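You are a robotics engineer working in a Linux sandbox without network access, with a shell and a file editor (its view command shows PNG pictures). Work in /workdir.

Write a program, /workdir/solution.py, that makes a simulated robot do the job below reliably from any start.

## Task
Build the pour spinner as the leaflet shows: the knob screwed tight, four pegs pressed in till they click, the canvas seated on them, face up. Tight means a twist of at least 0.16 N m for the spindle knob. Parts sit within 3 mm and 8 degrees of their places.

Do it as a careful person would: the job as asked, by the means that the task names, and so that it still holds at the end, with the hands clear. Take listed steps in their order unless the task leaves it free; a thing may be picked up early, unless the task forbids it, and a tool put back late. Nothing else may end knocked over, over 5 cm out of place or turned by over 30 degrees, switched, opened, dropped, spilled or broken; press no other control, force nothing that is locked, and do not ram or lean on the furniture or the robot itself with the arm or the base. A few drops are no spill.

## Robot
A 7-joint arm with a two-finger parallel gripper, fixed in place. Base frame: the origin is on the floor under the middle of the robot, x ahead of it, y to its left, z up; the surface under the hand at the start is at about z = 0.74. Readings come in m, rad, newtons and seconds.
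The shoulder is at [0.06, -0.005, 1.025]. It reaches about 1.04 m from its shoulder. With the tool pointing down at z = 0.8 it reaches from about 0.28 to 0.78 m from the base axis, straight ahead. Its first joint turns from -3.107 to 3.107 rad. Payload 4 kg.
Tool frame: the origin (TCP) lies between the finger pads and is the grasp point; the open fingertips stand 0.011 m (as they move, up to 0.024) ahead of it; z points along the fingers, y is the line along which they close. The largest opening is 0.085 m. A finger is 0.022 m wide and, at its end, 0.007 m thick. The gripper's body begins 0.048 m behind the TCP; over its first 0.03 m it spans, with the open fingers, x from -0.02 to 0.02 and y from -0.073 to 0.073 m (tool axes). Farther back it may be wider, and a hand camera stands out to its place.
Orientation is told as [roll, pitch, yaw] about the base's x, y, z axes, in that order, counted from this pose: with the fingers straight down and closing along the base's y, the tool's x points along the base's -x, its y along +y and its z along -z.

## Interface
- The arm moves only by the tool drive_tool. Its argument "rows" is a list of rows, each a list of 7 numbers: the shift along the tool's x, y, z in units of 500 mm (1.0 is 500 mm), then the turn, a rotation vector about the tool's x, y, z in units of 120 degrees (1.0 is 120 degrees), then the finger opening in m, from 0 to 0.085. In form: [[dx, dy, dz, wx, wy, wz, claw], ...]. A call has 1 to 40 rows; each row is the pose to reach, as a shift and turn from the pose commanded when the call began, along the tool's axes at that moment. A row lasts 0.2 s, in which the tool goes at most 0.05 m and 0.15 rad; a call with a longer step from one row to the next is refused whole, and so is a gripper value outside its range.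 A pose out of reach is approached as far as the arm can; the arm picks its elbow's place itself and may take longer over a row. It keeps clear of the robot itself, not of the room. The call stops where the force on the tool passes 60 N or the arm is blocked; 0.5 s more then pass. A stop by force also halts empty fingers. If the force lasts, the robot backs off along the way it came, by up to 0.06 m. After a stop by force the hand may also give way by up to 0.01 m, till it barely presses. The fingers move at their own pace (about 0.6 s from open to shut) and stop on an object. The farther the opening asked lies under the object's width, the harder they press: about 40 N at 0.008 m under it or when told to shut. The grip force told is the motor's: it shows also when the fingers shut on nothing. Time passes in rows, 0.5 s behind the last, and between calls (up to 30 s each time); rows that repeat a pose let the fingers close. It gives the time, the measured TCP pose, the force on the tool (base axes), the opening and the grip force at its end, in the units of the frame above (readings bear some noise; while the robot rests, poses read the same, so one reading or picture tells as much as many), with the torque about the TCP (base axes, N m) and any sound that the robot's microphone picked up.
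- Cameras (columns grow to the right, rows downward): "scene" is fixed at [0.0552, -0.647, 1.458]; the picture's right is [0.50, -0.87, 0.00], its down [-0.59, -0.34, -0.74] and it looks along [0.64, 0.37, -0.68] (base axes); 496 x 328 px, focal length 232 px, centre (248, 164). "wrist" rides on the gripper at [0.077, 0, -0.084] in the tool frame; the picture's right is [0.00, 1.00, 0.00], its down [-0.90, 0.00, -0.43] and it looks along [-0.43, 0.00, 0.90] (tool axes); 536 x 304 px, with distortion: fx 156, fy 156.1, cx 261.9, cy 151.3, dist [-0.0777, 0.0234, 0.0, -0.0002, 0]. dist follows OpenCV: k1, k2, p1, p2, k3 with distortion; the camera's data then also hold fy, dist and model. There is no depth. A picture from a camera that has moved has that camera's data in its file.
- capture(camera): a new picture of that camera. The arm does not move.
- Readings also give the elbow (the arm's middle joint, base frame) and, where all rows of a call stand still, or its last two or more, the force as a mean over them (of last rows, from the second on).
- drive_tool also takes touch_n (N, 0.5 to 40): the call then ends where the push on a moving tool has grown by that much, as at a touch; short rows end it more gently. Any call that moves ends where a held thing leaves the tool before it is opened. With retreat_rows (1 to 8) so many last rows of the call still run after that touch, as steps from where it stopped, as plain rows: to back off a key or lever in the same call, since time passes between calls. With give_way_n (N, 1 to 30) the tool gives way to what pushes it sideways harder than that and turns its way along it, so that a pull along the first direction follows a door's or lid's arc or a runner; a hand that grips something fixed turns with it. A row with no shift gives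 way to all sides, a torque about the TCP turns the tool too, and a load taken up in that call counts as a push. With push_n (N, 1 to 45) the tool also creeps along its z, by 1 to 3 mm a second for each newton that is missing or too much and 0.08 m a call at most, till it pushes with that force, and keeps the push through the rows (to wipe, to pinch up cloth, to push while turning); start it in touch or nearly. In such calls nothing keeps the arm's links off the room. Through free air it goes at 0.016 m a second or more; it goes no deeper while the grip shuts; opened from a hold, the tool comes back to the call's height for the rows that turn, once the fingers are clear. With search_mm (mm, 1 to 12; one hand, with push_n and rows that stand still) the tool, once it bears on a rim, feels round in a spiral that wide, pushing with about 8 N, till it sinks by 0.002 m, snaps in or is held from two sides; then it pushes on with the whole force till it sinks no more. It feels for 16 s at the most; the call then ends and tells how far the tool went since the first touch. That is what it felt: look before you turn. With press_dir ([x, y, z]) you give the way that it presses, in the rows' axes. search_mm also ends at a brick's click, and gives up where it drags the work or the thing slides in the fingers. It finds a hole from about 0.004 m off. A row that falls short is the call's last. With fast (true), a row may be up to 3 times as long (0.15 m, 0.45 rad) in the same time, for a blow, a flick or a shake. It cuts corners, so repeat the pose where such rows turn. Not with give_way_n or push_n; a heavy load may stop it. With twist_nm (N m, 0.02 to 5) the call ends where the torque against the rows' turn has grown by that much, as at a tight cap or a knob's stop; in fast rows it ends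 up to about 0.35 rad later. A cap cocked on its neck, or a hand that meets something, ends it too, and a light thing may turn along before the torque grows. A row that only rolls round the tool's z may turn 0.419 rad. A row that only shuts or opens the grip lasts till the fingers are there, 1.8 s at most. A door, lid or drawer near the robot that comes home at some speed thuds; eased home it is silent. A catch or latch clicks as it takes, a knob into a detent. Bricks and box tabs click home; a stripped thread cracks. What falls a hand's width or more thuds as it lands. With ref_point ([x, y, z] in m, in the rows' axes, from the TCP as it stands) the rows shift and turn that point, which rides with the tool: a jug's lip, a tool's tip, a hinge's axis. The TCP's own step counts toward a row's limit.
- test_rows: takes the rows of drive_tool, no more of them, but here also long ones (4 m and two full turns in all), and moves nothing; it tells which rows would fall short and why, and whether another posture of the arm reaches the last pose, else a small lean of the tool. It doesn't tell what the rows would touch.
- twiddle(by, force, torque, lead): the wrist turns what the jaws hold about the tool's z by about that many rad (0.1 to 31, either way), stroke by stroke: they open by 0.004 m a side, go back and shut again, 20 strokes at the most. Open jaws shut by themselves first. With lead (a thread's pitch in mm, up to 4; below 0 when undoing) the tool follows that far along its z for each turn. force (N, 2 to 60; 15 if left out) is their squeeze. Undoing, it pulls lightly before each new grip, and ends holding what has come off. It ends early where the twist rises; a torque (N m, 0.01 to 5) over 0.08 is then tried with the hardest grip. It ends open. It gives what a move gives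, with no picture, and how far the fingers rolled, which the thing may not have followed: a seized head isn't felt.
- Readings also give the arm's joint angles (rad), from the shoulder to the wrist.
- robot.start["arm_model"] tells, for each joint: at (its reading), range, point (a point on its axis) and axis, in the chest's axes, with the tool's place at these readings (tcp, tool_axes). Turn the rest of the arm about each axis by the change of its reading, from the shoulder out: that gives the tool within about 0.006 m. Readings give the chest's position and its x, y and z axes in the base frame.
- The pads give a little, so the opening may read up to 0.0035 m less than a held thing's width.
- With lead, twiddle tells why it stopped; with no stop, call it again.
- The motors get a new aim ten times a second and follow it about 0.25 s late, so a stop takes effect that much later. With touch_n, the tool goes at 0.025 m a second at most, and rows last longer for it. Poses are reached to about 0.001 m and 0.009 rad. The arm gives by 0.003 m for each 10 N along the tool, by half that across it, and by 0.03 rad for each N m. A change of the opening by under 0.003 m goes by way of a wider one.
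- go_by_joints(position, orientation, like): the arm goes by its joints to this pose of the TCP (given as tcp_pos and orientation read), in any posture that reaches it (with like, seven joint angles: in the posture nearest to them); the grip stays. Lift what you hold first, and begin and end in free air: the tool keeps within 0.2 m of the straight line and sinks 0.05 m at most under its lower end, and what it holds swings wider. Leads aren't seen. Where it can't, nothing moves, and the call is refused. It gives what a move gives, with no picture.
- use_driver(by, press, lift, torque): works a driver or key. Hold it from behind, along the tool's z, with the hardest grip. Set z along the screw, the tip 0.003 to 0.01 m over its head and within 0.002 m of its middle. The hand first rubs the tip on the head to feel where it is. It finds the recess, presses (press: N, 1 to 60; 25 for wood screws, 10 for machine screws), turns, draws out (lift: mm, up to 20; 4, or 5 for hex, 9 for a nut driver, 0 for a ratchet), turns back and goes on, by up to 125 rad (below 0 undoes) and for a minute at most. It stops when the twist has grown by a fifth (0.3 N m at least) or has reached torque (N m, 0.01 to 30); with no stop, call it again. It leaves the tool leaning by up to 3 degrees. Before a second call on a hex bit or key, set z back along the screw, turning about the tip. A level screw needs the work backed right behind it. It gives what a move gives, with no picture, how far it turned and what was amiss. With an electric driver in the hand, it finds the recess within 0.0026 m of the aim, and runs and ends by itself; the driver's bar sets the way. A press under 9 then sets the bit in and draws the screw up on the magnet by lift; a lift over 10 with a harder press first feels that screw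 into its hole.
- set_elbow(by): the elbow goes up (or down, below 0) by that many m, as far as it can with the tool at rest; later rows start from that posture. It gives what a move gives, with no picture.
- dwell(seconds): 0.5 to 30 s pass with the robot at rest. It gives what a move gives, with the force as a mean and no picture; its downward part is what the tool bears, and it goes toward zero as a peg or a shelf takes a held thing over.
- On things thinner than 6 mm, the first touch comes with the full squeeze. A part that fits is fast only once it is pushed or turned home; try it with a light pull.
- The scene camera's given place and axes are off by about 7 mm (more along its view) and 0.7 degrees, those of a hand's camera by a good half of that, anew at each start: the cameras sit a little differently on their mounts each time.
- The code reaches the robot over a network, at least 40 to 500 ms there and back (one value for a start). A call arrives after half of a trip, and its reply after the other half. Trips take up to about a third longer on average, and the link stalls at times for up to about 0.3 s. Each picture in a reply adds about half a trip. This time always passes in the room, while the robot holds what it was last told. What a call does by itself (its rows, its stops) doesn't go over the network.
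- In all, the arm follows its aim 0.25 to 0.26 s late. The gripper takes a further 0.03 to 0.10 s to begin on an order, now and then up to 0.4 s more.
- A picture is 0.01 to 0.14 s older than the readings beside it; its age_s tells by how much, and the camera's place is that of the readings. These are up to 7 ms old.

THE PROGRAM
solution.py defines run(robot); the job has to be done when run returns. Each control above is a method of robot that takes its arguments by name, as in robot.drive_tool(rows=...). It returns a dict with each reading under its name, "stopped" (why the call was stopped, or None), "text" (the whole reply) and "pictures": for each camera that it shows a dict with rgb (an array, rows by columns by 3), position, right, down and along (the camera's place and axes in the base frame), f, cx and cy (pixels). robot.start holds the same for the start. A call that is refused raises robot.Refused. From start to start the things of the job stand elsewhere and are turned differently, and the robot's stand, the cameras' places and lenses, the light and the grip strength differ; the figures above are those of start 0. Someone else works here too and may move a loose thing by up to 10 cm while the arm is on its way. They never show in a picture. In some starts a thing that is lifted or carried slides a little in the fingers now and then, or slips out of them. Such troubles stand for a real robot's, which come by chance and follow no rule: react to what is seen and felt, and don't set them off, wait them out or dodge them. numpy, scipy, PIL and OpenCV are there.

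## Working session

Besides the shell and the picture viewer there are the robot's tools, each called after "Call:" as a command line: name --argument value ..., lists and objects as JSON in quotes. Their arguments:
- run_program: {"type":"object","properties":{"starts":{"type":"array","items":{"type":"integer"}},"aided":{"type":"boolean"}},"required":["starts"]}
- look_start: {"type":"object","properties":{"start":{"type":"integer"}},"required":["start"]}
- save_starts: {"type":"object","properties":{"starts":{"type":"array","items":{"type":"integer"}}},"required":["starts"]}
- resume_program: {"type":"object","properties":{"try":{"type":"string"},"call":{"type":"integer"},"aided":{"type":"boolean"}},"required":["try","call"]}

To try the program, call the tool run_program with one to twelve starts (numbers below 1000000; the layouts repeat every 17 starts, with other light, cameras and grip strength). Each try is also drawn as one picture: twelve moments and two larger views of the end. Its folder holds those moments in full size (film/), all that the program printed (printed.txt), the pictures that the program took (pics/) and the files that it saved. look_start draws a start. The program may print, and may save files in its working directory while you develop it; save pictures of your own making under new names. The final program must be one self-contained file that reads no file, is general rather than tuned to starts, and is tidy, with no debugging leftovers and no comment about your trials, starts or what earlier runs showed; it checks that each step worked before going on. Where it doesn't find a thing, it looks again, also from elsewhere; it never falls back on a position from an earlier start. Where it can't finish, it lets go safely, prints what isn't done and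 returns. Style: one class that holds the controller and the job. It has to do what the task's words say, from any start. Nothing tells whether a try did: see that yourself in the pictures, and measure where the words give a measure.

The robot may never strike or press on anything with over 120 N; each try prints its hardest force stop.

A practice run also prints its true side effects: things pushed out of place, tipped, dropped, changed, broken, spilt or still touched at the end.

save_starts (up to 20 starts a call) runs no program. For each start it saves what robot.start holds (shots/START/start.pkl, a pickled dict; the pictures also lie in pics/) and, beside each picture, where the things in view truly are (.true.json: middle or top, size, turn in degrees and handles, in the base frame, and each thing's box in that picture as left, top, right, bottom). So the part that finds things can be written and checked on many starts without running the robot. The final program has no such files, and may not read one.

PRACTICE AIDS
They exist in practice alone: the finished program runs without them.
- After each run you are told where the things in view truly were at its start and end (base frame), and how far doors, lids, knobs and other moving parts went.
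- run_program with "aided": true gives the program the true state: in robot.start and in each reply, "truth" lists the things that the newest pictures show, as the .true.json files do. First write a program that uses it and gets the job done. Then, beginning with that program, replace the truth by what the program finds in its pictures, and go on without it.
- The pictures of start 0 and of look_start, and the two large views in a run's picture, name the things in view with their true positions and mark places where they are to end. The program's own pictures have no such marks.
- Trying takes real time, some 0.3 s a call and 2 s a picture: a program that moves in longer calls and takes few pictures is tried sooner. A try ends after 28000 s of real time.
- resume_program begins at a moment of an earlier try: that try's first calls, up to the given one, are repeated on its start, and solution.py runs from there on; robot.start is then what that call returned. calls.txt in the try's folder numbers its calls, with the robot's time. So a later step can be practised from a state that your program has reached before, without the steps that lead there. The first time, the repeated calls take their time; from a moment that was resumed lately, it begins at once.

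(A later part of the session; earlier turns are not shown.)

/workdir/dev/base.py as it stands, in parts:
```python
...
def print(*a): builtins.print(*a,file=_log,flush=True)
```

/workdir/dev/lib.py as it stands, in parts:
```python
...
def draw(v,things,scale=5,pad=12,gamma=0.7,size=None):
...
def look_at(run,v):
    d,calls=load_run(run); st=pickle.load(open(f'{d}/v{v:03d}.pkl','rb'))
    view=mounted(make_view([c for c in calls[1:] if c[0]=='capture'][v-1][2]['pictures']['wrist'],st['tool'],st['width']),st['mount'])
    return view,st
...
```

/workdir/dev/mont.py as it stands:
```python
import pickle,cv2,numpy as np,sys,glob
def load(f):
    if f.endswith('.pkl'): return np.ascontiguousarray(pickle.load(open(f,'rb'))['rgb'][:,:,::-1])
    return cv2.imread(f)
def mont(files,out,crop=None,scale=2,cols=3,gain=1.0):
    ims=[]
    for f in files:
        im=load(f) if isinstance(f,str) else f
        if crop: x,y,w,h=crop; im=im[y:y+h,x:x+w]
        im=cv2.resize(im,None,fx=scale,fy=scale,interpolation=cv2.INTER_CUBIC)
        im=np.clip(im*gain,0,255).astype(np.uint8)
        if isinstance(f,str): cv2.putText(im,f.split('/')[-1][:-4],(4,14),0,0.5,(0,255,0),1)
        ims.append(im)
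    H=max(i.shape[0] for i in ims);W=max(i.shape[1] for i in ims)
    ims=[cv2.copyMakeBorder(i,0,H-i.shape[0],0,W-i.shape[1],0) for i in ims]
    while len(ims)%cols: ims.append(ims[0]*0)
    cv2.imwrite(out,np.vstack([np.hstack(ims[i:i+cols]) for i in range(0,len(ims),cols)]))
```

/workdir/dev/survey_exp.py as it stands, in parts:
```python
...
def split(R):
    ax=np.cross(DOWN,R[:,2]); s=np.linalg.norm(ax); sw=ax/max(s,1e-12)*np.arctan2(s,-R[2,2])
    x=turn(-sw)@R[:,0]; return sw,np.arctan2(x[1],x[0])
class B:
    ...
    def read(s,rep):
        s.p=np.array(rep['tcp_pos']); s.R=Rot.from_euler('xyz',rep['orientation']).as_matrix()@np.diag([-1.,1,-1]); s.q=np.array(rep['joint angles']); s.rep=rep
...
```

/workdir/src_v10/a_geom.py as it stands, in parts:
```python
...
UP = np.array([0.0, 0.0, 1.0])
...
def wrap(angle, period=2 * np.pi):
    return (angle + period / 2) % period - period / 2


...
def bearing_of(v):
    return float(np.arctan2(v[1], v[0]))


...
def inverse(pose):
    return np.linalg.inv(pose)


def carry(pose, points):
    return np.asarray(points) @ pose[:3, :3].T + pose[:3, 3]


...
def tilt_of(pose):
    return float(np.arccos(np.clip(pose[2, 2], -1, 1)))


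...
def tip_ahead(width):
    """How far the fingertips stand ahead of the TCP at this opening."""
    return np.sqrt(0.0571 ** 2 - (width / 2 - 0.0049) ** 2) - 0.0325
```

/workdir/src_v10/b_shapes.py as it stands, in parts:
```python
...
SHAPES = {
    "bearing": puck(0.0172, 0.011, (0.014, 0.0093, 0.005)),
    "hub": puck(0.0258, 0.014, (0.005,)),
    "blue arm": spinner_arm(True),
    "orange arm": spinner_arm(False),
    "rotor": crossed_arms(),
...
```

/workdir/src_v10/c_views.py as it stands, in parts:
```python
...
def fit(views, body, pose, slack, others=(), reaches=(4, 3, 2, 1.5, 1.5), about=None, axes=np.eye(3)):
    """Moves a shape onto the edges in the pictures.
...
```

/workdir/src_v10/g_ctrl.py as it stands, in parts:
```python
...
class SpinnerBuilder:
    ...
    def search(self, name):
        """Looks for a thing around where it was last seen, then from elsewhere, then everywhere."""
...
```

```bash
cd /workdir; cat src/f_plan.py; cat dev/lib.py
```

```text
# ---------------------------------------------------------------- reach, room and grips

UPPER_ARM, FOREARM, WRIST_TO_TCP = 0.4208, 0.3143, 0.3095
LEAST_STRETCH, FULL_STRETCH = 0.28, 0.730
TWISTS = np.arange(24) * np.pi / 12
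LEANS, STEEP_LEANS = np.radians([0, 8, 16, 24, 32, 40, -8, -16, -24]), np.radians(range(-40, 61, 10))
PEG_SKEWS = ((0, 0), (-0.25, 0), (0.25, 0), (0, -0.3), (0, 0.3), (0, -0.55), (0, 0.55))
GROOVE = 0.007
CORNER_DEPTH = 0.021  # any deeper, the lower finger would meet the peg under that corner


@lru_cache(maxsize=None)
def hand_cloud(width):
    """Points on the hand (tool frame): the pads, and all the rest with camera and wrist."""
    tip = tip_ahead(width)
    pad = np.array([[x, width / 2 + y, tip - z] for x in np.linspace(-0.011, 0.011, 5)
                    for y in (0, 0.0035, 0.007) for z in (0, 0.005, 0.01, 0.016, 0.023, 0.03, 0.037)])
    camera = corners((0.035, -0.03, -0.125), (0.097, 0.03, -0.075))
    rest = [(piece[i] + piece[j]) / 2 for piece in hand_pieces(width)[1:4] + [camera]
            for i in range(len(piece)) for j in range(i % 2, i + 1, 2)]
    rest += [point for z, radius in ((-0.075, 0.038), (-0.11, 0.042), (-0.15, 0.046), (-0.2, 0.048),
                                     (-0.26, 0.05), (-0.31, 0.06)) for point in ring_of(radius, z)]
    rest = np.unique(np.round(np.r_[rest, np.array(rest) * (1, -1, 1)] / 0.003), axis=0) * 0.003
    return np.r_[pad, pad * (1, -1, 1)], rest


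def posture(shoulder, tool):
    """With the elbow up: the stretch from shoulder to wrist, the wrist's bend and the hand's roll."""
    span = tool[:3, 3] - WRIST_TO_TCP * tool[:3, 2] - shoulder
    stretch, along = length(span), unit(span)
    across = unit(np.cross(UP, along))
    cosine = np.clip((UPPER_ARM ** 2 + stretch ** 2 - FOREARM ** 2) / (2 * UPPER_ARM * stretch), -1, 1)
    forearm = unit(span - UPPER_ARM * (cosine * along + np.sqrt(1 - cosine ** 2) * np.cross(along, across)))
    hinge = unit(np.cross(forearm, tool[:3, 2]))
    hinge = hinge if hinge @ across > -0.5 else -hinge
    roll = np.arctan2(np.cross(hinge, tool[:3, 1]) @ tool[:3, 2], -hinge @ tool[:3, 1])
    return stretch, float(np.arccos(np.clip(forearm @ tool[:3, 2], -1, 1))), float(roll)


def strain(shoulder, tool):
    """How awkward a pose is for the arm: 0 at ease, infinite out of reach."""
    stretch, bend, roll = posture(shoulder, tool)
    if not LEAST_STRETCH - 0.02 < stretch < FULL_STRETCH or bend > 2.0 or abs(roll) > 2.6:
        return np.inf
    return float(above(stretch, 0.70, 0.74) + above(stretch, 0.34, 0.24) + 2 * above(bend, 0.35, 0)
                 + above(bend, 1.8, 2.1) + 0.06 * roll ** 2 + above(abs(roll), 2.0, 2.6))


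def between(start, goal, share, long_way=False):
    """The pose part of the way from start to goal, with lean and twist blended apart."""
    leans = [swing(-UP, pose[:3, 2]) for pose in (start, goal)]
    first, last = (bearing_of(turn(-lean) @ pose[:3, 0]) for lean, pose in zip(leans, (start, goal)))
    twist = wrap(last - first)
    twist -= 2 * np.pi * np.sign(twist) * long_way
    return frame(start[:3, 3] + share * (goal - start)[:3, 3],
                 turn(leans[0] + share * (leans[1] - leans[0])) @ hand(first + share * twist))


def steps(start, goal, pace=0.045, long_way=False):
    """Poses from start to goal, each within one row of the one before."""
    probes = [between(start, goal, share, long_way) for share in np.linspace(0, 1, 9)]
    angle = 8 * max(length(rotvec_of(inverse(a) @ b)) for a, b in pairs(probes))
    count = int(max(length((goal - start)[:3, 3]) / pace, angle / 0.135)) + 1
    return [between(start, goal, (k + 1) / count, long_way) for k in range(count)]


def joined(poses):
    """The steps from the first pose through all the others."""
    return [pose for a, b in pairs(poses) if np.abs(a - b).max() > 1e-4 for pose in steps(a, b)]


def backed(tool, by):
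    return shifted(tool, -by * tool[:3, 2])


def grip_at(point, axes, on_pad, width, spare, floor, cost):
    """A grip that has `point` at a spot on the pads (across, from the tip), clear of the floor."""
    tool = frame(point - axes @ (on_pad[0], 0, tip_ahead(width) - on_pad[1]), axes)
    tips = [(x, way * (w / 2 + y), tip_ahead(w)) for x in (-0.011, 0.011) for way in (-1, 1)
            for y in (0, 0.007) for w in (width, width + 2 * spare)]
    rise = max(0.0, floor + 0.0015 - carry(tool, tips)[:, 2].min())
    tool = shifted(tool, rise * UP)
    return Record(entry=tool, tool=tool, width=width, opening=width + 2 * spare, askew=abs(axes[2, 1]) > 0.05,
                  carried=np.eye(4), cost=cost + 120 * max(0.0, 0.008 - spare))


def squared(thing, in_hand):
    """A thing's pose in the hand once the closing pads have lined it up and centred it."""
    middle = thing.body.middle
    long_axis = in_hand[:3, 2 if thing.look.name == "peg" else 0]
    if len(thing.look.yaws) > 1 and abs(long_axis[1]) < 0.7:
        in_hand = turned(in_hand, swing(long_axis, unit(long_axis * (1, 0, 1))), carry(in_hand, middle))
    return shifted(in_hand, (0, -carry(in_hand, middle)[1], 0))


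def corner_grip(canvas, slant, side, slope, tipping):
    """A pinch on the canvas's corner at (-x, +y), from a bearing `slant` right of its x axis.

    Low over the table the hand enters at a `slope`; its lower finger then tips the canvas up about
    the far edge of its rest (or, crosswise, about its own) until it lies parallel with the pads. `carried`
    is that motion, in which the canvas also slides a little: away from a flat finger, down a steep one.
    """
    ahead, across, edge = heading(-slant), side * heading(-slant - np.pi / 2), np.array([1.0, 0, 0])
    tip = np.array([-0.075, 0.075, 0.008]) + CORNER_DEPTH * heading(-np.pi / 4)
    level = frame(tip - tip_ahead(0.016) * ahead, np.array([across, np.cross(ahead, across), ahead]).T)
    opening = (0.016 + 0.023 * np.sin(slope)) / np.cos(slope) + (0.009 if slope else 0.014)
    under = (opening - 0.016) / 2 - (0.004 if slope else 0.007)
    entry = shifted(level, under * UP + (tip_ahead(0.016) - tip_ahead(opening)) * ahead)
    entry = turned(entry, slope * edge, np.array([0, 0.075, 0]))
    crosswise = slope > 0 and abs(bearing_of(canvas[:3, 0])) > np.pi / 4
    tipped = canvas @ turned(np.eye(4), tipping * edge, np.array([0, -0.075 if crosswise else -0.03, 0]))
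    pushed = frame(np.interp(np.degrees(slope), (0, 25, 35, 45), (0.001, 0.003, 0.002, -0.004)) * ahead)
    return Record(entry=canvas @ entry, tool=tipped @ level, width=0.013, opening=opening, askew=False,
                  carried=tipped @ pushed @ inverse(canvas),
                  cost=5 * tipping + slope + 2 * abs(slant - np.pi / 4) + 4 * crosswise)


def closing_along(closing, lean):
    """Tool axes that close along a direction, with the fingers down and then leant about it."""
    down = unit(closing[2] * closing - UP)
    return turn(lean * closing) @ np.array([np.cross(closing, down), closing, down]).T


def off_upright(part, cosine):
    """The angle by which a part is off upright; one that has no holes to show is alike on both faces."""
    return np.arccos(np.clip(cosine if part.look.name in HOLES else abs(cosine), -1, 1))


def righting_grips(part):
    """The ways to take a part that lies anyhow; those that can best turn it upright cost least."""
    axes, middle = part.pose[:3, :3], middle_of(part)
    if part.body.walls:
        sides = [(heading(angle), diameter(part.body)) for angle in TWISTS]
        spots = [(0, on_pad) for on_pad in (0, -0.005, 0.005)]
    else:
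        sides = [(way * np.eye(3)[axis], width) for axis, width in ((1, 0.022), (2, 0.014)) for way in (1, -1)]
        spots = [(way * offset, 0) for offset in (0.028, 0.05, 0.075) for way in (1, -1)]
    for (side, width), (offset, on_pad), lean, spare in product(sides, spots, STEEP_LEANS, (0.009, 0.004)):
        closing, along = axes @ side, offset * axes[:, 0]
        if abs(closing[2]) < 0.75:
            tool = closing_along(closing, lean)
            cost = (2 * off_upright(part, -tool[:, 2] @ axes[:, 2]) + 4 * abs(closing[2])
                    + 15 * along @ tool[:, 2] + 8 * abs(offset) + 100 * abs(on_pad))
            yield grip_at(middle + along, tool, (on_pad - 0.006 * np.sin(lean), 0.007), width, spare, part.floor, cost)


def settling_poses(held):
    """The (cost, pose) poses on a floor's origin in which to let go of a part, so that it settles upright,
    or else comes to lie where it is easier to take again."""
    part, opening, options = held.thing, round(held.width + 0.012, 3), []
    pads, rest = hand_cloud(opening)
    fore = np.vstack([pads, *pieces_of(part.body, held.pose)])
    for lean, roll in product(np.radians(range(-60, 61, 5)), (0, -0.45, 0.45, -0.85, 0.85)):
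        axes = turn([roll, 0, 0]) @ hand(0, lean)
        middle = axes @ carry(held.pose, part.body.middle)
        tool = frame(-np.array([*middle[:2], (fore @ axes[2]).min()]), axes)
        tilt, height = off_upright(part, (tool @ held.pose)[2, 2]), middle[2] + tool[2, 3]
        if carry(tool, rest)[:, 2].min() > 0.006:
            options.append(((4 * tilt if tilt < 1.65 else 12 - tilt) + 10 * height + abs(roll), tool @ held.pose))
    return sorted(options, key=lambda option: option[0])[:10]


def canvas_grips(canvas):
    """Pinches on those corners of the canvas that stand clear of the table."""
    turns = [canvas.pose @ upright((0, 0, 0), k * np.pi / 2) for k in range(4)]
    raised = [corner for corner in turns if carry(corner, (-0.075, 0.075, 0))[2] > TABLE + 0.02]
    for slant, side, corner in product(np.radians([30, 38, 45, 52, 60]), (1, -1), raised):
        yield corner_grip(corner, slant, side, 0, 0)
        for slope, tipping in product(np.radians([25, 30, 35, 45]), np.radians([12, 16, 20, 24, 28])):
            yield corner_grip(corner, slant, side, slope, tipping)


def arm_grips(arm):
    """Grips across a spinner arm, beside its middle so that the spindle can pass."""
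    for way, spare in product((0, np.pi), (0.008, 0.004)):
        twist = bearing_of(arm.pose[:3, 0]) + way
        for offset, lean, roll in product((0.028, 0.045, -0.028, -0.045), LEANS, (0, -0.2, 0.2)):
            axes = turn(roll * heading(twist)) @ hand(twist, lean, twist)
            point = arm.pose[:3, 3] - (offset + 0.012 * np.sign(offset) * abs(lean)) * heading(twist)
            yield grip_at(point, axes, (0, 0), 0.022, spare, arm.floor,
                          1.5 * abs(lean) + 15 * abs(roll) + 0.7 * (offset < 0) + 0.8 * (abs(offset) > 0.03))


def lying_peg_grips(peg):
    """Grips on a lying peg's body; those that slant toward its pin, and so can stand it up, cost least.
    One at the edge of reach may also be taken on the skew, or from end to end."""
    for way, lean, (roll, skew), spare in product((0, np.pi), STEEP_LEANS, PEG_SKEWS, (0.008, 0.005)):
        twist = bearing_of(peg.pose[:3, 2]) + way + skew
        axes = turn(roll * heading(twist)) @ hand(twist, lean, twist)
        toward_pin = -axes[:, 2] @ peg.pose[:3, 2]
        point = carry(peg.pose, (0.023 if toward_pin > 0.3 else 0.018) * UP) - 0.008 * UP
        cost = 5 * abs(roll) + 20 * abs(skew) + abs(toward_pin - 0.6) + 6 * above(toward_pin, 0.75, 0.95)
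        yield grip_at(point, axes, (-0.011 * np.clip(3 * lean, -1, 1), 0), 0.016, spare + 0.025 * abs(skew),
                      peg.floor, cost)
    for way, skew, lean in product((-1, 1), (0, -0.15, 0.15), STEEP_LEANS):
        twist = bearing_of(peg.pose[:3, 2]) + way * np.pi / 2 + skew
        yield grip_at(middle_of(peg) - 0.008 * UP, hand(twist, lean, twist), (-0.011 * np.clip(3 * lean, -1, 1), 0),
                      0.055, 0.008, peg.floor, 10 + 10 * abs(skew))


def standing_peg_grips(peg):
    """Grips on a standing peg's nub, with the fingertips just over the flange on which they will press.
    A hand that has to lean far only brings the peg nearer, and takes it by the flange if there is room."""
    for twist, lean, spare in product(TWISTS, np.r_[LEANS, 0.84, 0.96], (0.008, 0.004)):
        steep = abs(lean) > 0.45
        grip = grip_at(FLANGE * UP, hand(twist, lean, twist), (np.clip(-0.028 * lean, -0.009, 0.009), 0.002 * steep),
                       0.009, spare, FLANGE - 0.0007, 1.5 * abs(lean) + 4 * steep)
        grip.entry = grip.tool = peg.pose @ grip.tool
        grip.askew = steep
        yield grip
    for twist, lean, spare in product(np.arange(48) * np.pi / 24, np.radians(range(32, 66, 8)), (0.008, 0.004)):
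        grip = grip_at(carry(peg.pose, FLANGE * UP), hand(twist, lean, twist), (0, 0.01), 0.024, spare, peg.floor,
                       1.5 * lean)
        grip.askew = True
        yield grip


def round_grips(part):
    """Grips across a round part that lies flat."""
    for twist, lean, spare in product(TWISTS, LEANS, (0.009, 0.004)):
        yield grip_at(part.pose[:3, 3], hand(twist, lean, twist), (-0.011 * np.sin(lean), 0), diameter(part.body),
                      spare, part.floor, 1.5 * abs(lean))


def grips_for(thing):
    """The ways to take a thing that suit its shape, each with a cost; not yet checked for room."""
    if thing.look.name == "canvas":
        return canvas_grips(thing)
    if thing.look.name == "peg":
        return standing_peg_grips(thing) if thing.look is LOOKS["peg"] else lying_peg_grips(thing)
    return round_grips(thing) if thing.body.walls else arm_grips(thing)


def drags_for(thing):
    """The ways to bear on a round part or a lying peg, each with the bearings in which it then follows the
    fingers. A peg rolls away unless it is drawn along its axis or sits in the groove between the fingertips."""
    is_peg, yaw = thing.look.name == "peg", bearing_of(thing.pose[:3, 2])
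    if is_peg:
        backs = [carry(thing.pose, along * UP) + 0.007 * UP for along in (0.022, 0.014, 0.03)]
    else:
        backs = [carry(thing.pose, thing.body.middle + 0.6 * point * (1, 1, 0)) + thing.body.middle
                 for point in (np.zeros(3), *ring_of(diameter(thing.body) / 2, 0)[::2])]
    for back, skew, lean, roll in product(backs, np.arange(8) * np.pi / 4, np.radians(range(-30, 61, 15)),
                                          (0, -0.3, 0.3)):
        twist, in_groove = yaw + skew, is_peg and abs(np.sin(skew)) < 0.1
        axes = turn(roll * heading(twist)) @ hand(twist, lean, twist)
        for aside in (0, -0.002, 0.002) if in_groove else (0,):
            cost = abs(lean) + 4 * abs(roll) + 200 * abs(aside) + 50 * length(back - backs[0]) + 1 - in_groove
            drag = grip_at(back + aside * heading(yaw + np.pi / 2), axes, (-0.011 * np.clip(5 * lean, -1, 1), 0),
                           GROOVE * in_groove, 0, back[2] - 0.002, cost)
            drag.bearings = yaw + np.arange(0, 12, 6 if is_peg and not in_groove else 1) * np.pi / 6
            yield drag
import sys,pickle,json,glob,time,os
exec(compile(''.join(open(f).read() for f in sorted(glob.glob('/workdir/src/[a-y]_*.py'))),'all.py','exec'))
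sys.path.insert(0,'/workdir/dev')
from mont import mont
np.set_printoptions(precision=4, suppress=True, linewidth=200)
def V(pic):
    if isinstance(pic,str): pic=pickle.load(open(pic,'rb'))
    v=make_view(pic,frame(pic['tcp'],pic['R']) if 'dist' in pic else None,pic.get('width') or 0.085); v.truth=pic.get('truth'); return v
def mount_of(x): x=np.array(x)*1e-3; return frame(x[:3],turn(x[3:6]))
M0=mount_of([-1.74,0.7,6.99,1.04,1.08,2.84])
def draw(v,things,scale=5,pad=12,gamma=0.7,size=None):
    U=[sight_lines(v,b,p)[1] for b,p in things]
    A=np.vstack(U+[project(v,things[0][1][:3,3][None])]); lo=np.floor(A.min(0)-pad).astype(int); hi=np.ceil(A.max(0)+pad).astype(int)
    if size: scale=size/max(hi-lo)
    M=np.array([[scale,0,-lo[0]*scale],[0,scale,-lo[1]*scale]],float)
    im=cv2.warpAffine(v.rgb[:,:,::-1],M,tuple(((hi-lo)*scale).astype(int).tolist()),flags=cv2.INTER_CUBIC)
    im=(np.clip(im/255,0,1)**gamma*255).astype(np.uint8)
    for u in U:
        for q in np.round((u-lo)*scale).astype(int): cv2.rectangle(im,tuple(q.tolist()),tuple((q+(scale>3)).tolist()),(0,255,0),-1)
    return im
NAMES={'ball bearing':'bearing','hub disc':'hub','brass collar':'collar','blue spinner arm':'blue arm','orange spinner arm':'orange arm','spindle knob':'knob','canvas peg':'peg','square canvas':'canvas','peg rack':'rack','canvas rest':'rest','spinner base':'tray'}
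def surveys():
    D=pickle.load(open('/workdir/dev/surveys.pkl','rb'))
    for n,d in D.items():
        d['vs']=[mounted(V(p),d['M']) for p in d['pics'] if p['cam']=='wrist']
        d['area']=(0.26,0.98,d['T'][1]-0.52,d['T'][1]+0.62)
    return D
def top(im): return np.ascontiguousarray(np.clip(im[::-1,::-1,::-1],0,255).astype(np.uint8))
@lru_cache(maxsize=1)
def load_run(run):
    d=sorted(glob.glob(f'/workdir/runs/{run.rstrip("$")}')or glob.glob(f'/workdir/runs/{run}*'))[-1]; f=open(d+'/calls.pkl','rb'); out=[pickle.load(f)]
    try:
        while True: out.append(pickle.load(f))
    except EOFError: pass
    return d,out
def look_at(run,v):
    d,calls=load_run(run); st=pickle.load(open(f'{d}/v{v:03d}.pkl','rb'))
    view=mounted(make_view([c for c in calls[1:] if c[0]=='capture'][v-1][2]['pictures']['wrist'],st['tool'],st['width']),st['mount'])
    return view,st
def builder(st):
    b=SpinnerBuilder.__new__(SpinnerBuilder); b.shoulder=np.array([0.06,-0.005,1.025]); b.things={}; b.tried=[]; b.done=list(st.get('done',[])); b.held=None; b.handled=set(); b.last_seen={}
    b.grey=st.get('grey'); b.mount=st.get('mount')
    for k,p in st['things'].items():
        kind=k.split()[0] if k.startswith(('peg','bottle')) else k
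        t=Record(body=slab(0.33,0.44,0.15) if k=='leaflet' else SHAPES[kind],pose=p,floor=TABLE+0.04*(k=='canvas'))
        if kind in LOOKS: t.look=LOOKS['lying peg' if kind=='peg' and tilt_of(p)>1 else kind]
        b.things[k]=t
    return b
def drops(): return pickle.load(open('/workdir/dev/drops.pkl','rb'))
def views_of(o): return [mounted(make_view(p,st['tool'],st['width']),st['mount']) for p,st in zip(o['pics'],o['states'])]
def crop(view,c,px,size=200):
    u=project(view,np.array(c)[None])[0]
    im=cv2.getRectSubPix(view.rgb[:,:,::-1].astype(np.uint8),(px,px),tuple(u.tolist()))
    return cv2.resize((255*(im/255.)**0.7).astype(np.uint8),(size,size),interpolation=cv2.INTER_CUBIC)
@lru_cache(maxsize=2)
def _pegfile(k): return pickle.load(open(f'/workdir/dev/pegs{k}.pkl','rb'))
def pegcase(i): return _pegfile(i//20)[i%20]
```

```bash
cd /workdir; grep -l "look v.*canvas true" runs/*/log.txt | tr '\n' ' '; echo; grep -H "look v.*canvas true" runs/*/log.txt | cut -c1-170 | tail -40; cat src/c_views.py
```

```text
runs/017_start120/log.txt runs/017_start126/log.txt runs/017_start128/log.txt runs/024_start128/log.txt runs/026_start128/log.txt runs/027_start119/log.txt runs/027_start122/log.txt runs/027_start123/log.txt runs/027_start124/log.txt runs/027_start125/log.txt runs/027_start127/log.txt runs/027_start130/log.txt runs/027_start132/log.txt runs/027_start133/log.txt runs/027_start135/log.txt 
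runs/024_start128/log.txt:  look v13 #74 canvas true [0.62, -0.268, 0.844] err [ 2.3 -0.1  0.9] tilt 0.1/1 yawerr -0.3 
runs/024_start128/log.txt:  look v14 #81 canvas true [0.623, -0.268, 0.844] err [2.1 0.6 1. ] tilt 0.1/1 yawerr -0.3 
runs/024_start128/log.txt:  look v15 #88 canvas true [0.624, -0.266, 0.844] err [ 2.6 -0.1  1. ] tilt 0.2/1 yawerr -0.2 
runs/024_start128/log.txt:  look v16 #95 canvas true [0.617, -0.27, 0.844] err [ 1.7 -0.5  0.7] tilt 0.2/1 yawerr -0.6 
runs/024_start128/log.txt:  look v17 #102 canvas true [0.615, -0.272, 0.844] err [ 2.5 -0.4  1.1] tilt 0.1/1 yawerr -0.1 
runs/024_start128/log.txt:  look v18 #109 canvas true [0.614, -0.273, 0.844] err [1.7 0.5 0.9] tilt 0.2/1 yawerr 0.4 
runs/024_start128/log.txt:  look v19 #116 canvas true [0.625, -0.271, 0.843] err [ 1.9 -0.1  1.6] tilt 0.0/1 yawerr -0.3 
runs/024_start128/log.txt:  look v20 #124 canvas true [0.613, -0.268, 0.843] err [ 2.4 -0.2  1.4] tilt 0.1/1 yawerr -0.4 
runs/024_start128/log.txt:  look v21 #131 canvas true [0.617, -0.274, 0.845] err [ 2.4 -0.4  1.2] tilt 0.5/1 yawerr 0.2 
runs/024_start128/log.txt:  look v22 #139 canvas true [0.62, -0.264, 0.844] err [2.3 0.1 1.3] tilt 0.2/1 yawerr -0.3 
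runs/024_start128/log.txt:  look v23 #146 canvas true [0.618, -0.269, 0.843] err [ 2.5 -0.4  1.3] tilt 0.2/1 yawerr -0.4 
runs/026_start128/log.txt:  look v12 #86 canvas true [0.621, -0.27, 0.883] err [1.2 0.9 1.4] tilt 0.3/1 yawerr 0.3 
runs/026_start128/log.txt:  look v14 #93 canvas true [0.62, -0.27, 0.852] err [ 1.1  0.2 -0.3] tilt 0.8/1 yawerr 0.1 
runs/026_start128/log.txt:  look v15 #100 canvas true [0.621, -0.271, 0.852] err [ 0.7  0.4 -0.7] tilt 0.8/1 yawerr 0.0 
runs/026_start128/log.txt:  look v16 #107 canvas true [0.622, -0.272, 0.852] err [ 1.   0.5 -0.8] tilt 0.9/1 yawerr 0.0 
runs/026_start128/log.txt:  look v17 #117 canvas true [0.624, -0.274, 0.855] err [ 0.6  0.3 -0.8] tilt 0.1/0 yawerr 0.0 
runs/026_start128/log.txt:  look v18 #125 canvas true [0.619, -0.269, 0.857] err [ 0.9  0.6 -1.3] tilt 0.5/1 yawerr 0.4 
runs/026_start128/log.txt:  look v19 #132 canvas true [0.617, -0.268, 0.857] err [ 1.   0.8 -1.9] tilt 0.8/2 yawerr 0.4 
runs/026_start128/log.txt:  look v20 #140 canvas true [0.615, -0.266, 0.858] err [ 1.5  0.5 -3.2] tilt 0.5/2 yawerr 0.3 
runs/026_start128/log.txt:  look v21 #148 canvas true [0.622, -0.268, 0.852] err [ 0.3  0.7 -2.7] tilt 0.5/2 yawerr 0.0 
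runs/026_start128/log.txt:  look v22 #155 canvas true [0.622, -0.267, 0.852] err [ 1.2  0.8 -2.5] tilt 0.4/2 yawerr 0.0 
runs/026_start128/log.txt:  look v23 #163 canvas true [0.623, -0.266, 0.852] err [ 1.4  0.6 -2.5] tilt 0.6/2 yawerr 0.0 
runs/026_start128/log.txt:  look v24 #170 canvas true [0.619, -0.271, 0.852] err [ 0.6  0.2 -1.4] tilt 0.3/1 yawerr 0.3 
runs/026_start128/log.txt:  look v25 #180 canvas true [0.617, -0.272, 0.852] err [ 1.2  0.3 -1.6] tilt 0.4/1 yawerr 0.2 
runs/026_start128/log.txt:  look v26 #187 canvas true [0.616, -0.274, 0.86] err [ 0.6  0.6 -1.7] tilt 0.5/1 yawerr 0.1 
runs/026_start128/log.txt:  look v27 #194 canvas true [0.625, -0.27, 0.852] err [ 0.9  0.9 -1.6] tilt 0.5/1 yawerr 0.0 
runs/026_start128/log.txt:  look v28 #201 canvas true [0.615, -0.27, 0.858] err [ 0.4  0.5 -1.6] tilt 0.7/2 yawerr 0.5 
runs/026_start128/log.txt:  look v29 #208 canvas true [0.621, -0.275, 0.858] err [ 0.1  0.1 -2. ] tilt 0.3/1 yawerr 0.3 
runs/026_start128/log.txt:  look v30 #218 canvas true [0.619, -0.265, 0.858] err [ 1.5  0.7 -2.1] tilt 0.5/2 yawerr 0.3 
runs/026_start128/log.txt:  look v31 #225 canvas true [0.62, -0.27, 0.852] err [ 0.6  0.6 -2.1] tilt 0.7/2 yawerr 0.3 
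runs/027_start119/log.txt:  look v44 #276 canvas true [0.622, -0.32, 0.854] err [-1.6 -1.2 -0. ] tilt 0.2/0 yawerr 0.1 
runs/027_start122/log.txt:  look v50 #315 canvas true [0.624, -0.373, 0.852] err [1.1 2.1 1.1] tilt 0.4/1 yawerr 0.3 
runs/027_start123/log.txt:  look v40 #230 canvas true [0.62, -0.32, 0.852] err [0.4 1.2 1.6] tilt 0.2/1 yawerr -0.8 
runs/027_start124/log.txt:  look v44 #244 canvas true [0.619, -0.07, 0.852] err [2.9 2.2 1.5] tilt 0.2/1 yawerr -0.1 
runs/027_start125/log.txt:  look v46 #286 canvas true [0.671, -0.321, 0.852] err [ 0.6 -0.3  0.7] tilt 0.3/0 yawerr 0.2 
runs/027_start127/log.txt:  look v43 #257 canvas true [0.619, -0.319, 0.854] err [ 0.9 -0.4  0.4] tilt 0.3/1 yawerr -0.2 
runs/027_start130/log.txt:  look v41 #237 canvas true [0.622, -0.374, 0.854] err [ 2.3  4.5 -0.4] tilt 0.4/0 yawerr 0.1 
runs/027_start132/log.txt:  look v65 #389 canvas true [0.621, -0.223, 0.852] err [-0.3  1.4  0.8] tilt 0.1/0 yawerr -0.6 
runs/027_start133/log.txt:  look v45 #292 canvas true [0.618, -0.323, 0.852] err [5.1 6.4 1.4] tilt 0.1/0 yawerr 1.0 
runs/027_start135/log.txt:  look v42 #263 canvas true [0.664, -0.224, 0.86] err [7.6 4.4 0.6] tilt 0.6/0 yawerr 0.8 

# ---------------------------------------------------------------- pictures

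def make_view(picture, tool, width):
    """A picture from the hand's camera, with the tool's pose and opening at the time."""
    u, _, vt = np.linalg.svd(np.array([picture[k] for k in ("right", "down", "along")]).T)
    rgb = picture["rgb"].astype(np.float32)
    view = Record(rgb=rgb, tool=tool, width=width, known=[], told=frame(picture["position"], u @ vt),
                  focal=np.array([picture["f"], picture.get("fy", picture["f"])]),
                  centre=np.array([picture["cx"], picture["cy"]]),
                  dist=np.array(picture.get("dist", np.zeros(5)), float))
    return mounted(view, np.eye(4))


def mounted(view, mount):
    """Puts the camera where the mount's correction says, and masks the fingers."""
    view.camera = view.told @ mount
    view.eye = view.camera[:3, 3]
    rows, columns = view.rgb.shape[:2]
    view.clear = np.zeros((rows, columns), np.float32)
    view.clear[3:int(0.87 * rows) - 1, 3:-3] = 1
    view.clear *= beside_pieces(view, [carry(view.tool, piece) for piece in hand_pieces(view.width)], 1)
    return view


def beside_pieces(view, pieces, margin):
    """A mask of the picture that is 0 on these convex pieces and on a margin of pixels round them."""
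    mask = np.ones(view.clear.shape, np.uint8)
    for piece in pieces:
        pixels = np.clip(project(view, piece), -2000, 2000)
        cv2.fillConvexPoly(mask, cv2.convexHull(np.round(pixels).astype(np.int32)), 0)
    return cv2.erode(mask, np.ones((2 * margin + 1,) * 2, np.uint8))


def blanked(view, height):
    """The picture without those of its known things that rise above a height."""
    pieces = [piece for known in view.known for piece in pieces_of(*known) if piece[:, 2].max() > height]
    clear = view.clear * beside_pieces(view, pieces, 2)
    return Record(**{**vars(view), "clear": clear})


def project(view, points):
    """The pixels at which a picture shows points of the base frame."""
    local = (points - view.eye) @ view.camera[:3, :3]
    flat = np.clip(local[..., :2] / np.maximum(local[..., 2:], 1e-3), -6, 6)
    x, y = flat[..., 0], flat[..., 1]
    k1, k2, p1, p2, k3 = view.dist
    r2 = x * x + y * y
    gain = 1 + r2 * (k1 + r2 * (k2 + r2 * k3))
    bent = np.stack([x * gain + 2 * p1 * x * y + p2 * (r2 + 2 * x * x),
                     y * gain + 2 * p2 * x * y + p1 * (r2 + 2 * y * y)], -1)
    return bent * view.focal + view.centre


def sample(image, pixels, method=cv2.INTER_LINEAR, border=cv2.BORDER_CONSTANT):
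    grid = np.clip(pixels, -9, 9999).astype(np.float32)
    if grid.ndim == 2:
        return cv2.remap(image, grid[None], None, method, borderMode=border)[0]
    return cv2.remap(image, grid, None, method, borderMode=border)


def sight_lines(view, body, pose, others=()):
    """The shape's visible edge points with their pixels and edge normals in a picture."""
    points, tangents = outline(body, pose, view.eye, others)
    pixels = project(view, points)
    run = project(view, points + 0.0002 * tangents) - pixels
    keep = sample(view.clear, pixels) > 0.99 if len(points) else np.zeros(0, bool)
    share = np.minimum(np.linalg.norm(run, axis=1) / 0.0002 * body.pitch, 2.0)
    normals = unit(run)[:, ::-1] * (1, -1)
    return points[keep], pixels[keep], normals[keep], share[keep]


def edge_profiles(view, pixels, normals, reach):
    """Contrast along each normal, less the contrast across it, at quarter-pixel steps."""
    steps = np.arange(-reach - 0.5, reach + 0.51, 0.25)
    line = pixels[:, None] + steps[:, None] * normals[:, None]
    along = 0.75 * normals[:, None, ::-1] * (1, -1)
    left, right = (sample(view.rgb, line + way * along, cv2.INTER_CUBIC, cv2.BORDER_REPLICATE)
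                   for way in (-1, 1))
    middle = (left + right) / 2
    step = np.linalg.norm(middle[:, 4:] - middle[:, :-4], axis=2)
    slant = np.linalg.norm(left - right, axis=2)[:, 2:-2] / 1.5
    level = np.linalg.norm(middle, axis=2).mean(1, keepdims=True) + 40
    return steps[2:-2], step / level, slant / level


def find_edges(view, pixels, normals, reach):
    """Offset of the best edge near each pixel, and how much it is to be trusted (0 to 1)."""
    steps, step, slant = edge_profiles(view, pixels, normals, reach)
    inner = step[:, 1:-1]
    peak = (inner >= step[:, :-2]) & (inner > step[:, 2:])
    clean = np.maximum(inner - slant[:, 1:-1], 0) * peak
    best = np.argmax(np.sqrt(clean) * np.exp(-(steps[1:-1] / reach) ** 2), axis=1)
    rows = np.arange(len(pixels))
    a, b, c = step[rows, best], step[rows, best + 1], step[rows, best + 2]
    offset = steps[best + 1] + 0.125 * np.clip((a - c) / np.minimum(a - 2 * b + c, -1e-9), -1, 1)
    strength = clean[rows, best] ** 2
    return offset, strength / (strength + 0.025 ** 2)


def fit(views, body, pose, slack, others=(), reaches=(4, 3, 2, 1.5, 1.5), about=None, axes=np.eye(3)):
    """Moves a shape onto the edges in the pictures.

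    `slack` is how far it may be off: three shifts and three turns along `axes`, 0 where fixed.
    Returns its pose, the share of its outline that lies on edges, and how much outline was seen.
    """
    slack, total = np.asarray(slack, float), np.zeros(6)
    pivot = np.zeros(3) if about is None else about
    support = seen = 0.0
    for reach in reaches:
        middle, rows = carry(pose, pivot), []
        for view in views:
            points, pixels, normals, share = sight_lines(view, body, pose, others)
            if len(points) < 6:
                continue
            offset, trust = find_edges(view, pixels, normals, reach)
            pull = np.stack([((project(view, points + 1e-4 * axis) - pixels) * normals).sum(1) / 1e-4
                             for axis in axes.T], 1)
            rows.append(np.c_[pull, np.cross((points - middle) @ axes, pull), offset, trust, share])
        if not rows:
            return Record(pose=pose, support=0.0, seen=0.0)
        rows = np.vstack(rows)
        slope, (offset, trust, share) = rows[:, :6] * slack, rows[:, 6:].T
        move = np.zeros(6)
        for scale in (reach, reach / 2, reach / 3):
            weight = share * trust / (1 + ((offset - slope @ move) / scale) ** 2) ** 2 / 2
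            move = np.linalg.solve(slope.T @ (slope * weight[:, None]) + np.eye(6),
                                   slope.T @ (weight * offset) - total)
        total += move
        pose = shifted(turned(pose, axes @ (move * slack)[3:], middle), axes @ (move * slack)[:3])
        seen = share.sum()
        support = (share * trust * np.exp(-((offset - slope @ move) / 0.9) ** 2)).sum() / seen
    return Record(pose=pose, support=support, seen=seen)


def around(pose, reach):
    """The area (least x, most x, least y, most y) within a reach of a pose."""
    x, y = pose[:2, 3]
    return x - reach, x + reach, y - reach, y + reach


def level_grid(area, height, cell):
    xs, ys = np.arange(area[0], area[1], cell), np.arange(area[2], area[3], cell)
    return np.stack([*np.meshgrid(xs, ys, indexing="ij"), np.full((len(xs), len(ys)), height)], -1)


def lay_flat(view, grid):
    """A picture laid on a level grid, and its sharpness there in pixels a cell (0 where hidden)."""
    rows, columns = grid.shape[:2]
    cell = grid[1, 0, 0] - grid[0, 0, 0]
    i, j = np.mgrid[:rows // 4 + 2, :columns // 4 + 2]
    sparse = grid[0, 0] + np.stack([i, j, 0 * i], -1) * 4 * cell
    sharp = view.focal[0] * cell * (view.eye[2] - grid[0, 0, 2]) / ((sparse - view.eye) ** 2).sum(2)
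    dense = cv2.warpAffine(np.dstack([project(view, sparse), sharp]).astype(np.float32),
                           np.diag([4.0, 4.0, 1.0])[:2], (columns, rows))
    pixels = dense[..., :2]
    flat = np.maximum(sample(view.rgb, pixels, cv2.INTER_CUBIC, cv2.BORDER_REPLICATE), 0)
    return flat, np.maximum(dense[..., 2], 0) * (sample(view.clear, pixels) > 0.99)


def overhead(views, area, height, cell=0.002):
    """The pictures laid flat on a level: mean edge direction, median colour and cover."""
    grid = level_grid(area, height, cell)
    edges, layers, weights = 0, [], []
    for view in views:
        flat, sharp = lay_flat(view, grid)
        weight = np.minimum(1.5 * cv2.erode(sharp, np.ones((3, 3), np.uint8)), 1) ** 2
        light = cv2.GaussianBlur(np.log(flat + 20), (0, 0), 0.6)
        gx, gy = (cv2.Scharr(light, -1, *way) / 32 for way in ((0, 1), (1, 0)))
        doubled = [cv2.transform(part, np.ones((1, 3))) for part in (gx * gx - gy * gy, 2 * gx * gy)]
        edges = edges + np.array(doubled) * weight / (cv2.magnitude(*doubled) + 0.05 ** 2)
        layers.append(flat)
        weights.append(weight)
    layers, weights = np.array(layers), np.array(weights)
    cover, order = weights.sum(0), np.argsort(layers[..., 1], axis=0)
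    middle = np.argmax(np.cumsum(np.take_along_axis(weights, order, 0), 0) >= cover / 2, axis=0)
    colour = np.take_along_axis(layers, np.take_along_axis(order, middle[None], 0)[..., None], 0)[0]
    return Record(grid=grid, cell=cell, colour=colour, cover=cover, edges=edges / (cover + 0.05))


def match(level, body, height, yaw=0.0):
    """How well the shape's edges at that height fit a level's edges, for every place on it."""
    on_level = (abs(body.points[:, 2] - height) < 0.0021) & (abs(body.tangents[:, 2]) < 0.1)
    points = body.points[on_level] @ turn(yaw * UP).T / level.cell
    doubled = 2 * (np.arctan2(body.tangents[on_level, 1], body.tangents[on_level, 0]) + yaw)
    half = int(np.abs(points[:, :2]).max()) + 2
    kernel = np.zeros((2 * half + 1, 2 * half + 1, 2), np.float32)
    i, j = np.round(points[:, :2] + half).astype(int).T
    np.add.at(kernel, (i, j), -np.c_[np.cos(doubled), np.sin(doubled)] / len(points))
    return sum(cv2.filter2D(level.edges[k], -1, kernel[..., k], borderType=cv2.BORDER_CONSTANT)
               for k in (0, 1))


def peaks(score, count, apart, floor):
    """The cells of the highest scores over a floor that lie some cells apart."""
    score, found = score.copy(), []
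    while len(found) < count and score.max() > floor:
        i, j = np.unravel_index(score.argmax(), score.shape)
        found.append((i, j))
        score[max(0, i - apart):i + apart + 1, max(0, j - apart):j + apart + 1] = -np.inf
    return found
```

```bash
cd /workdir; cat > /tmp/t1.py <<'EOF'
exec(open('/workdir/dev/lib.py').read())
import re,subprocess
L=subprocess.run("grep -H 'look v.*canvas true' runs/027*/log.txt runs/017_start12[06]/log.txt",shell=True,capture_output=True,text=True).stdout.splitlines()
ims=[]
for l in L:
    run=l.split('/')[1]; v=int(re.search(r'look v(\d+)',l).group(1))
    try: view,st=look_at(run+'$',v)
    except Exception as e: print(run,e); continue
    t=[t for t in st['truth'] if t['name']=='square canvas'][0]
    before=st['tool']@st['held'][1]
    body=SHAPES['canvas']
    def err(p): return ((carry(p,0.008*UP)-t['centre']-0.0005*UP)*1000).round(1), round(np.degrees(wrap(bearing_of(p[:3,0])-np.radians(t['yaw']),np.pi/2)),1), round(np.degrees(tilt_of(p)),1)
    pivot=carry(inverse(st['held'][1]),(0,0,tip_ahead(st['width'])-0.008))
    r=fit([view],body,before,(0.005,0.005,0.0005,0.005,0.005,0.04),reaches=(12,8,5,3,2,1.5,1.5),about=pivot)
    print(run,v,'prior',err(before),'fit',err(r.pose),'sup %.2f/%.0f'%(r.support,r.seen),'true tilt',t['tilt'])
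    ims.append(cv2.resize(draw(view,[(body,r.pose)],scale=2),(600,260)))
cv2.imwrite('/workdir/v/canvas_in_hand.png',np.vstack([np.hstack(ims[i:i+2]) for i in range(len(ims)-8,len(ims),2)]))
EOF
python /tmp/t1.py
```

```text
027_start119 [Errno 2] No such file or directory: '/workdir/runs/027_start119/calls.pkl'
027_start122 [Errno 2] No such file or directory: '/workdir/runs/027_start122/calls.pkl'
027_start123 [Errno 2] No such file or directory: '/workdir/runs/027_start123/calls.pkl'
027_start124 [Errno 2] No such file or directory: '/workdir/runs/027_start124/calls.pkl'
027_start125 [Errno 2] No such file or directory: '/workdir/runs/027_start125/calls.pkl'
027_start127 [Errno 2] No such file or directory: '/workdir/runs/027_start127/calls.pkl'
027_start130 [Errno 2] No such file or directory: '/workdir/runs/027_start130/calls.pkl'
027_start132 [Errno 2] No such file or directory: '/workdir/runs/027_start132/calls.pkl'
027_start133 [Errno 2] No such file or directory: '/workdir/runs/027_start133/calls.pkl'
027_start135 [Errno 2] No such file or directory: '/workdir/runs/027_start135/calls.pkl'
017_start120 [Errno 2] No such file or directory: '/workdir/runs/017_start120/calls.pkl'
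017_start126 [Errno 2] No such file or directory: '/workdir/runs/017_start126/calls.pkl'Traceback (most recent call last):
  File "/tmp/t1.py", line 17, in <module>
    cv2.imwrite('/workdir/v/canvas_in_hand.png',np.vstack([np.hstack(ims[i:i+2]) for i in range(len(ims)-8,len(ims),2)]))
                                                           ~~~~~~~~~^^^^^^^^^^^^
    return _nx.concatenate(arrs, 1, dtype=dtype, casting=casting)
           ~~~~~~~~~~~~~~~^^^^^^^^^^^^^^^^^^^^^^^^^^^^^^^^^^^^^^^
ValueError: need at least one array to concatenate
```

```bash
cd /workdir; cat > /tmp/t2.py <<'EOF'
import re,glob,numpy as np
rows=[]
for f in sorted(glob.glob('runs/03[5-9]_*/log.txt')+glob.glob('runs/04*/log.txt')):
    L=open(f).read().splitlines()
    for i,l in enumerate(L):
        if l.startswith('  prior') and 'err' in l and i+1<len(L) and 'err' in L[i+1]:
            g=lambda s:np.array([float(x) for x in re.search(r'err \[([^\]]*)\]',s).group(1).split()])
            n=re.search(r'\] (\w[\w ]*?) true',l).group(1); n='peg' if n.startswith('peg') else n
            rows.append((f.split('/')[1],n,g(l),g(L[i+1]),L[i+1].split()[3]))
for k in ('bearing','hub','blue arm','orange arm','collar','knob','peg'):
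    R=[r for r in rows if r[1]==k]; a=np.array([r[2] for r in R]); b=np.array([r[3] for r in R])
    print(k,len(R),'prior z',np.percentile(a[:,2],[0,5,50,95,100]).round(1),'post z',np.percentile(b[:,2],[0,5,50,95,100]).round(1),'prior xy',np.percentile(np.hypot(*a[:,:2].T),[50,95,100]).round(1),'post xy',np.percentile(np.hypot(*b[:,:2].T),[50,95,100]).round(1))
for r in rows:
    if abs(r[3][2])>2 or abs(r[2][2])>2: print(r)
EOF
python /tmp/t2.py
```

```text
bearing 37 prior z [-1.8 -0.9 -0.1  1.7 89.1] post z [-1.6 -1.2  0.2  1.8 89.1] prior xy [ 0.9  1.9 32.7] post xy [ 0.9  1.4 32.7]
hub 41 prior z [-0.9 -0.5  0.3  4.2  6. ] post z [-1.2 -0.6  0.7  3.6  4.3] prior xy [0.7 1.8 2. ] post xy [0.8 1.8 2.1]
blue arm 37 prior z [-0.9 -0.8 -0.1  0.8  1.4] post z [-0.6 -0.3  0.2  1.   1.2] prior xy [0.6 1.3 1.8] post xy [0.6 1.1 1.7]
orange arm 36 prior z [-1.6 -0.7  0.   1.8  2.5] post z [-0.6 -0.3  0.3  1.2  1.6] prior xy [0.7 1.5 2.1] post xy [0.7 1.4 1.8]
collar 36 prior z [-1.  -0.7  0.1  1.7  4.4] post z [-3.7 -0.4  0.4  1.2  1.3] prior xy [0.8 1.6 1.9] post xy [0.7 1.8 3.2]
knob 36 prior z [-1.5 -0.9 -0.1  0.5  0.9] post z [-0.7 -0.4  0.2  2.1  2.3] prior xy [0.9 2.1 2.5] post xy [0.9 2.1 2.5]
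peg 262 prior z [-2.5 -1.5  0.   0.9  3. ] post z [-2.2 -1.1  0.3  1.8  4.1] prior xy [0.8 2.  4.1] post xy [0.8 1.8 4.1]
('036_start5', 'peg', array([-2. ,  0.4, -0.7]), array([-1.8, -0.4,  2.1]), '0.74/179')
('037_start158', 'peg', array([ 0.4,  0.4, -2.1]), array([ 0.3, -1.1,  0.5]), '0.69/156')
('037_start159', 'collar', array([-1.4,  0.2,  0.1]), array([-3.1,  0.9, -3.7]), '0.60/133')
('037_start162', 'knob', array([ 0.1,  1.1, -0.4]), array([-0.1,  0.8,  2.3]), '0.57/229')
('037_start163', 'bearing', array([0.8, 0.5, 0. ]), array([0.8, 0.5, 2.7]), '0.66/354')
('037_start163', 'collar', array([-0.3,  0.2,  4.4]), array([-0.3,  0.2,  1.3]), '0.68/131')
('037_start164', 'peg', array([ 2.8, -0.3,  0.5]), array([2.3, 0.2, 3. ]), '0.57/54')
('037_start166', 'bearing', array([-0.7,  0.3,  2.5]), array([-0.7,  0.2,  1.6]), '0.79/290')
('037_start167', 'peg', array([-0.4,  0.4, -2.1]), array([-0.5,  0.4, -1.3]), '0.74/151')
('037_start168', 'peg', array([-1.1,  0.8, -1.1]), array([-1.4,  0.9, -2.2]), '0.84/47')
('038_start169', 'peg', array([-0.4, -0.3, -2.5]), array([-0.4, -0.6, -1.8]), '0.75/153')
('038_start171', 'knob', array([ 0.4, -0.5,  0.9]), array([ 0.5, -0.5,  2.1]), '0.56/211')
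('038_start171', 'peg', array([ 1.2, -1.3, -1. ]), array([ 0.6, -1. ,  4.1]), '0.75/60')
('038_start172', 'knob', array([-0.1, -0.4, -1.3]), array([ 0. , -0.2,  2.1]), '0.55/228')
('038_start173', 'hub', array([ 0.8, -0.9,  6. ]), array([ 0.6, -1.3,  2.8]), '0.53/241')
('038_start173', 'peg', array([ 1.4, -0.8, -0.2]), array([ 1.1, -0.6,  3.3]), '0.64/56')
('038_start176', 'bearing', array([-20.5, -25.5,  89.1]), array([-20.5, -25.5,  89.1]), '0.13/320')
('038_start176', 'hub', array([ 0.1, -0.2,  6. ]), array([ 0. , -0.4,  2.9]), '0.45/241')
('038_start178', 'collar', array([-1. ,  0.4,  2.3]), array([-1.1,  0.2,  1.3]), '0.75/126')
('038_start181', 'peg', array([ 0.3, -0.6,  0.7]), array([ 0. , -0.3,  3.3]), '0.66/63')
('038_start181', 'peg', array([0.7, 0.3, 3. ]), array([0.7, 0.2, 2.9]), '0.65/47')
('038_start182', 'hub', array([ 1. , -0.7,  3.1]), array([ 1. , -0.6,  3.6]), '0.59/255')
('038_start182', 'orange arm', array([-0.6, -0. ,  2.5]), array([-0.6, -0.4,  1.4]), '0.92/288')
('038_start183', 'peg', array([ 0.1, -0.2, -1.2]), array([ 0.2, -0.2, -2.1]), '0.52/88')
('039_start10', 'peg', array([-1. , -0.3, -0.4]), array([-0.7, -0.5,  2.5]), '0.62/123')
('041_start174', 'hub', array([-0.9,  0.5, -0.9]), array([-1.2,  0.1,  2.6]), '0.58/237')
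('041_start174', 'hub', array([-1.1, -0.7,  3.6]), array([-1. , -0.6,  4.1]), '0.55/237')
('041_start174', 'hub', array([-1.3, -0.4,  4. ]), array([-1.3, -0.5,  4.3]), '0.53/239')
('041_start174', 'hub', array([-0.7, -0.5,  3.2]), array([-0.7, -0.5,  3.6]), '0.52/240')
('041_start174', 'peg', array([0.5, 1.2, 2.9]), array([0.5, 1.1, 2.9]), '0.43/76')
('041_start175', 'peg', array([ 0.9,  2.2, -0.1]), array([1. , 2.2, 3.1]), '0.62/83')
('041_start179', 'peg', array([ 0.8, -1.3,  1.7]), array([ 0.8, -1.1,  2.3]), '0.65/101')
('041_start186', 'peg', array([-0.2,  0.4,  0.3]), array([-0.5,  0.2,  2.9]), '0.61/66')
('041_start188', 'peg', array([ 0.5, -0.8,  1.6]), array([ 0.5, -0.7,  2.2]), '0.76/86')
('041_start199', 'hub', array([-0.3,  0.2,  4.2]), array([-0.5, -0. ,  1.1]), '0.69/246')
('041_start199', 'orange arm', array([0.3, 0.9, 2.2]), array([-0.2,  0.5,  1.6]), '0.91/280')
```

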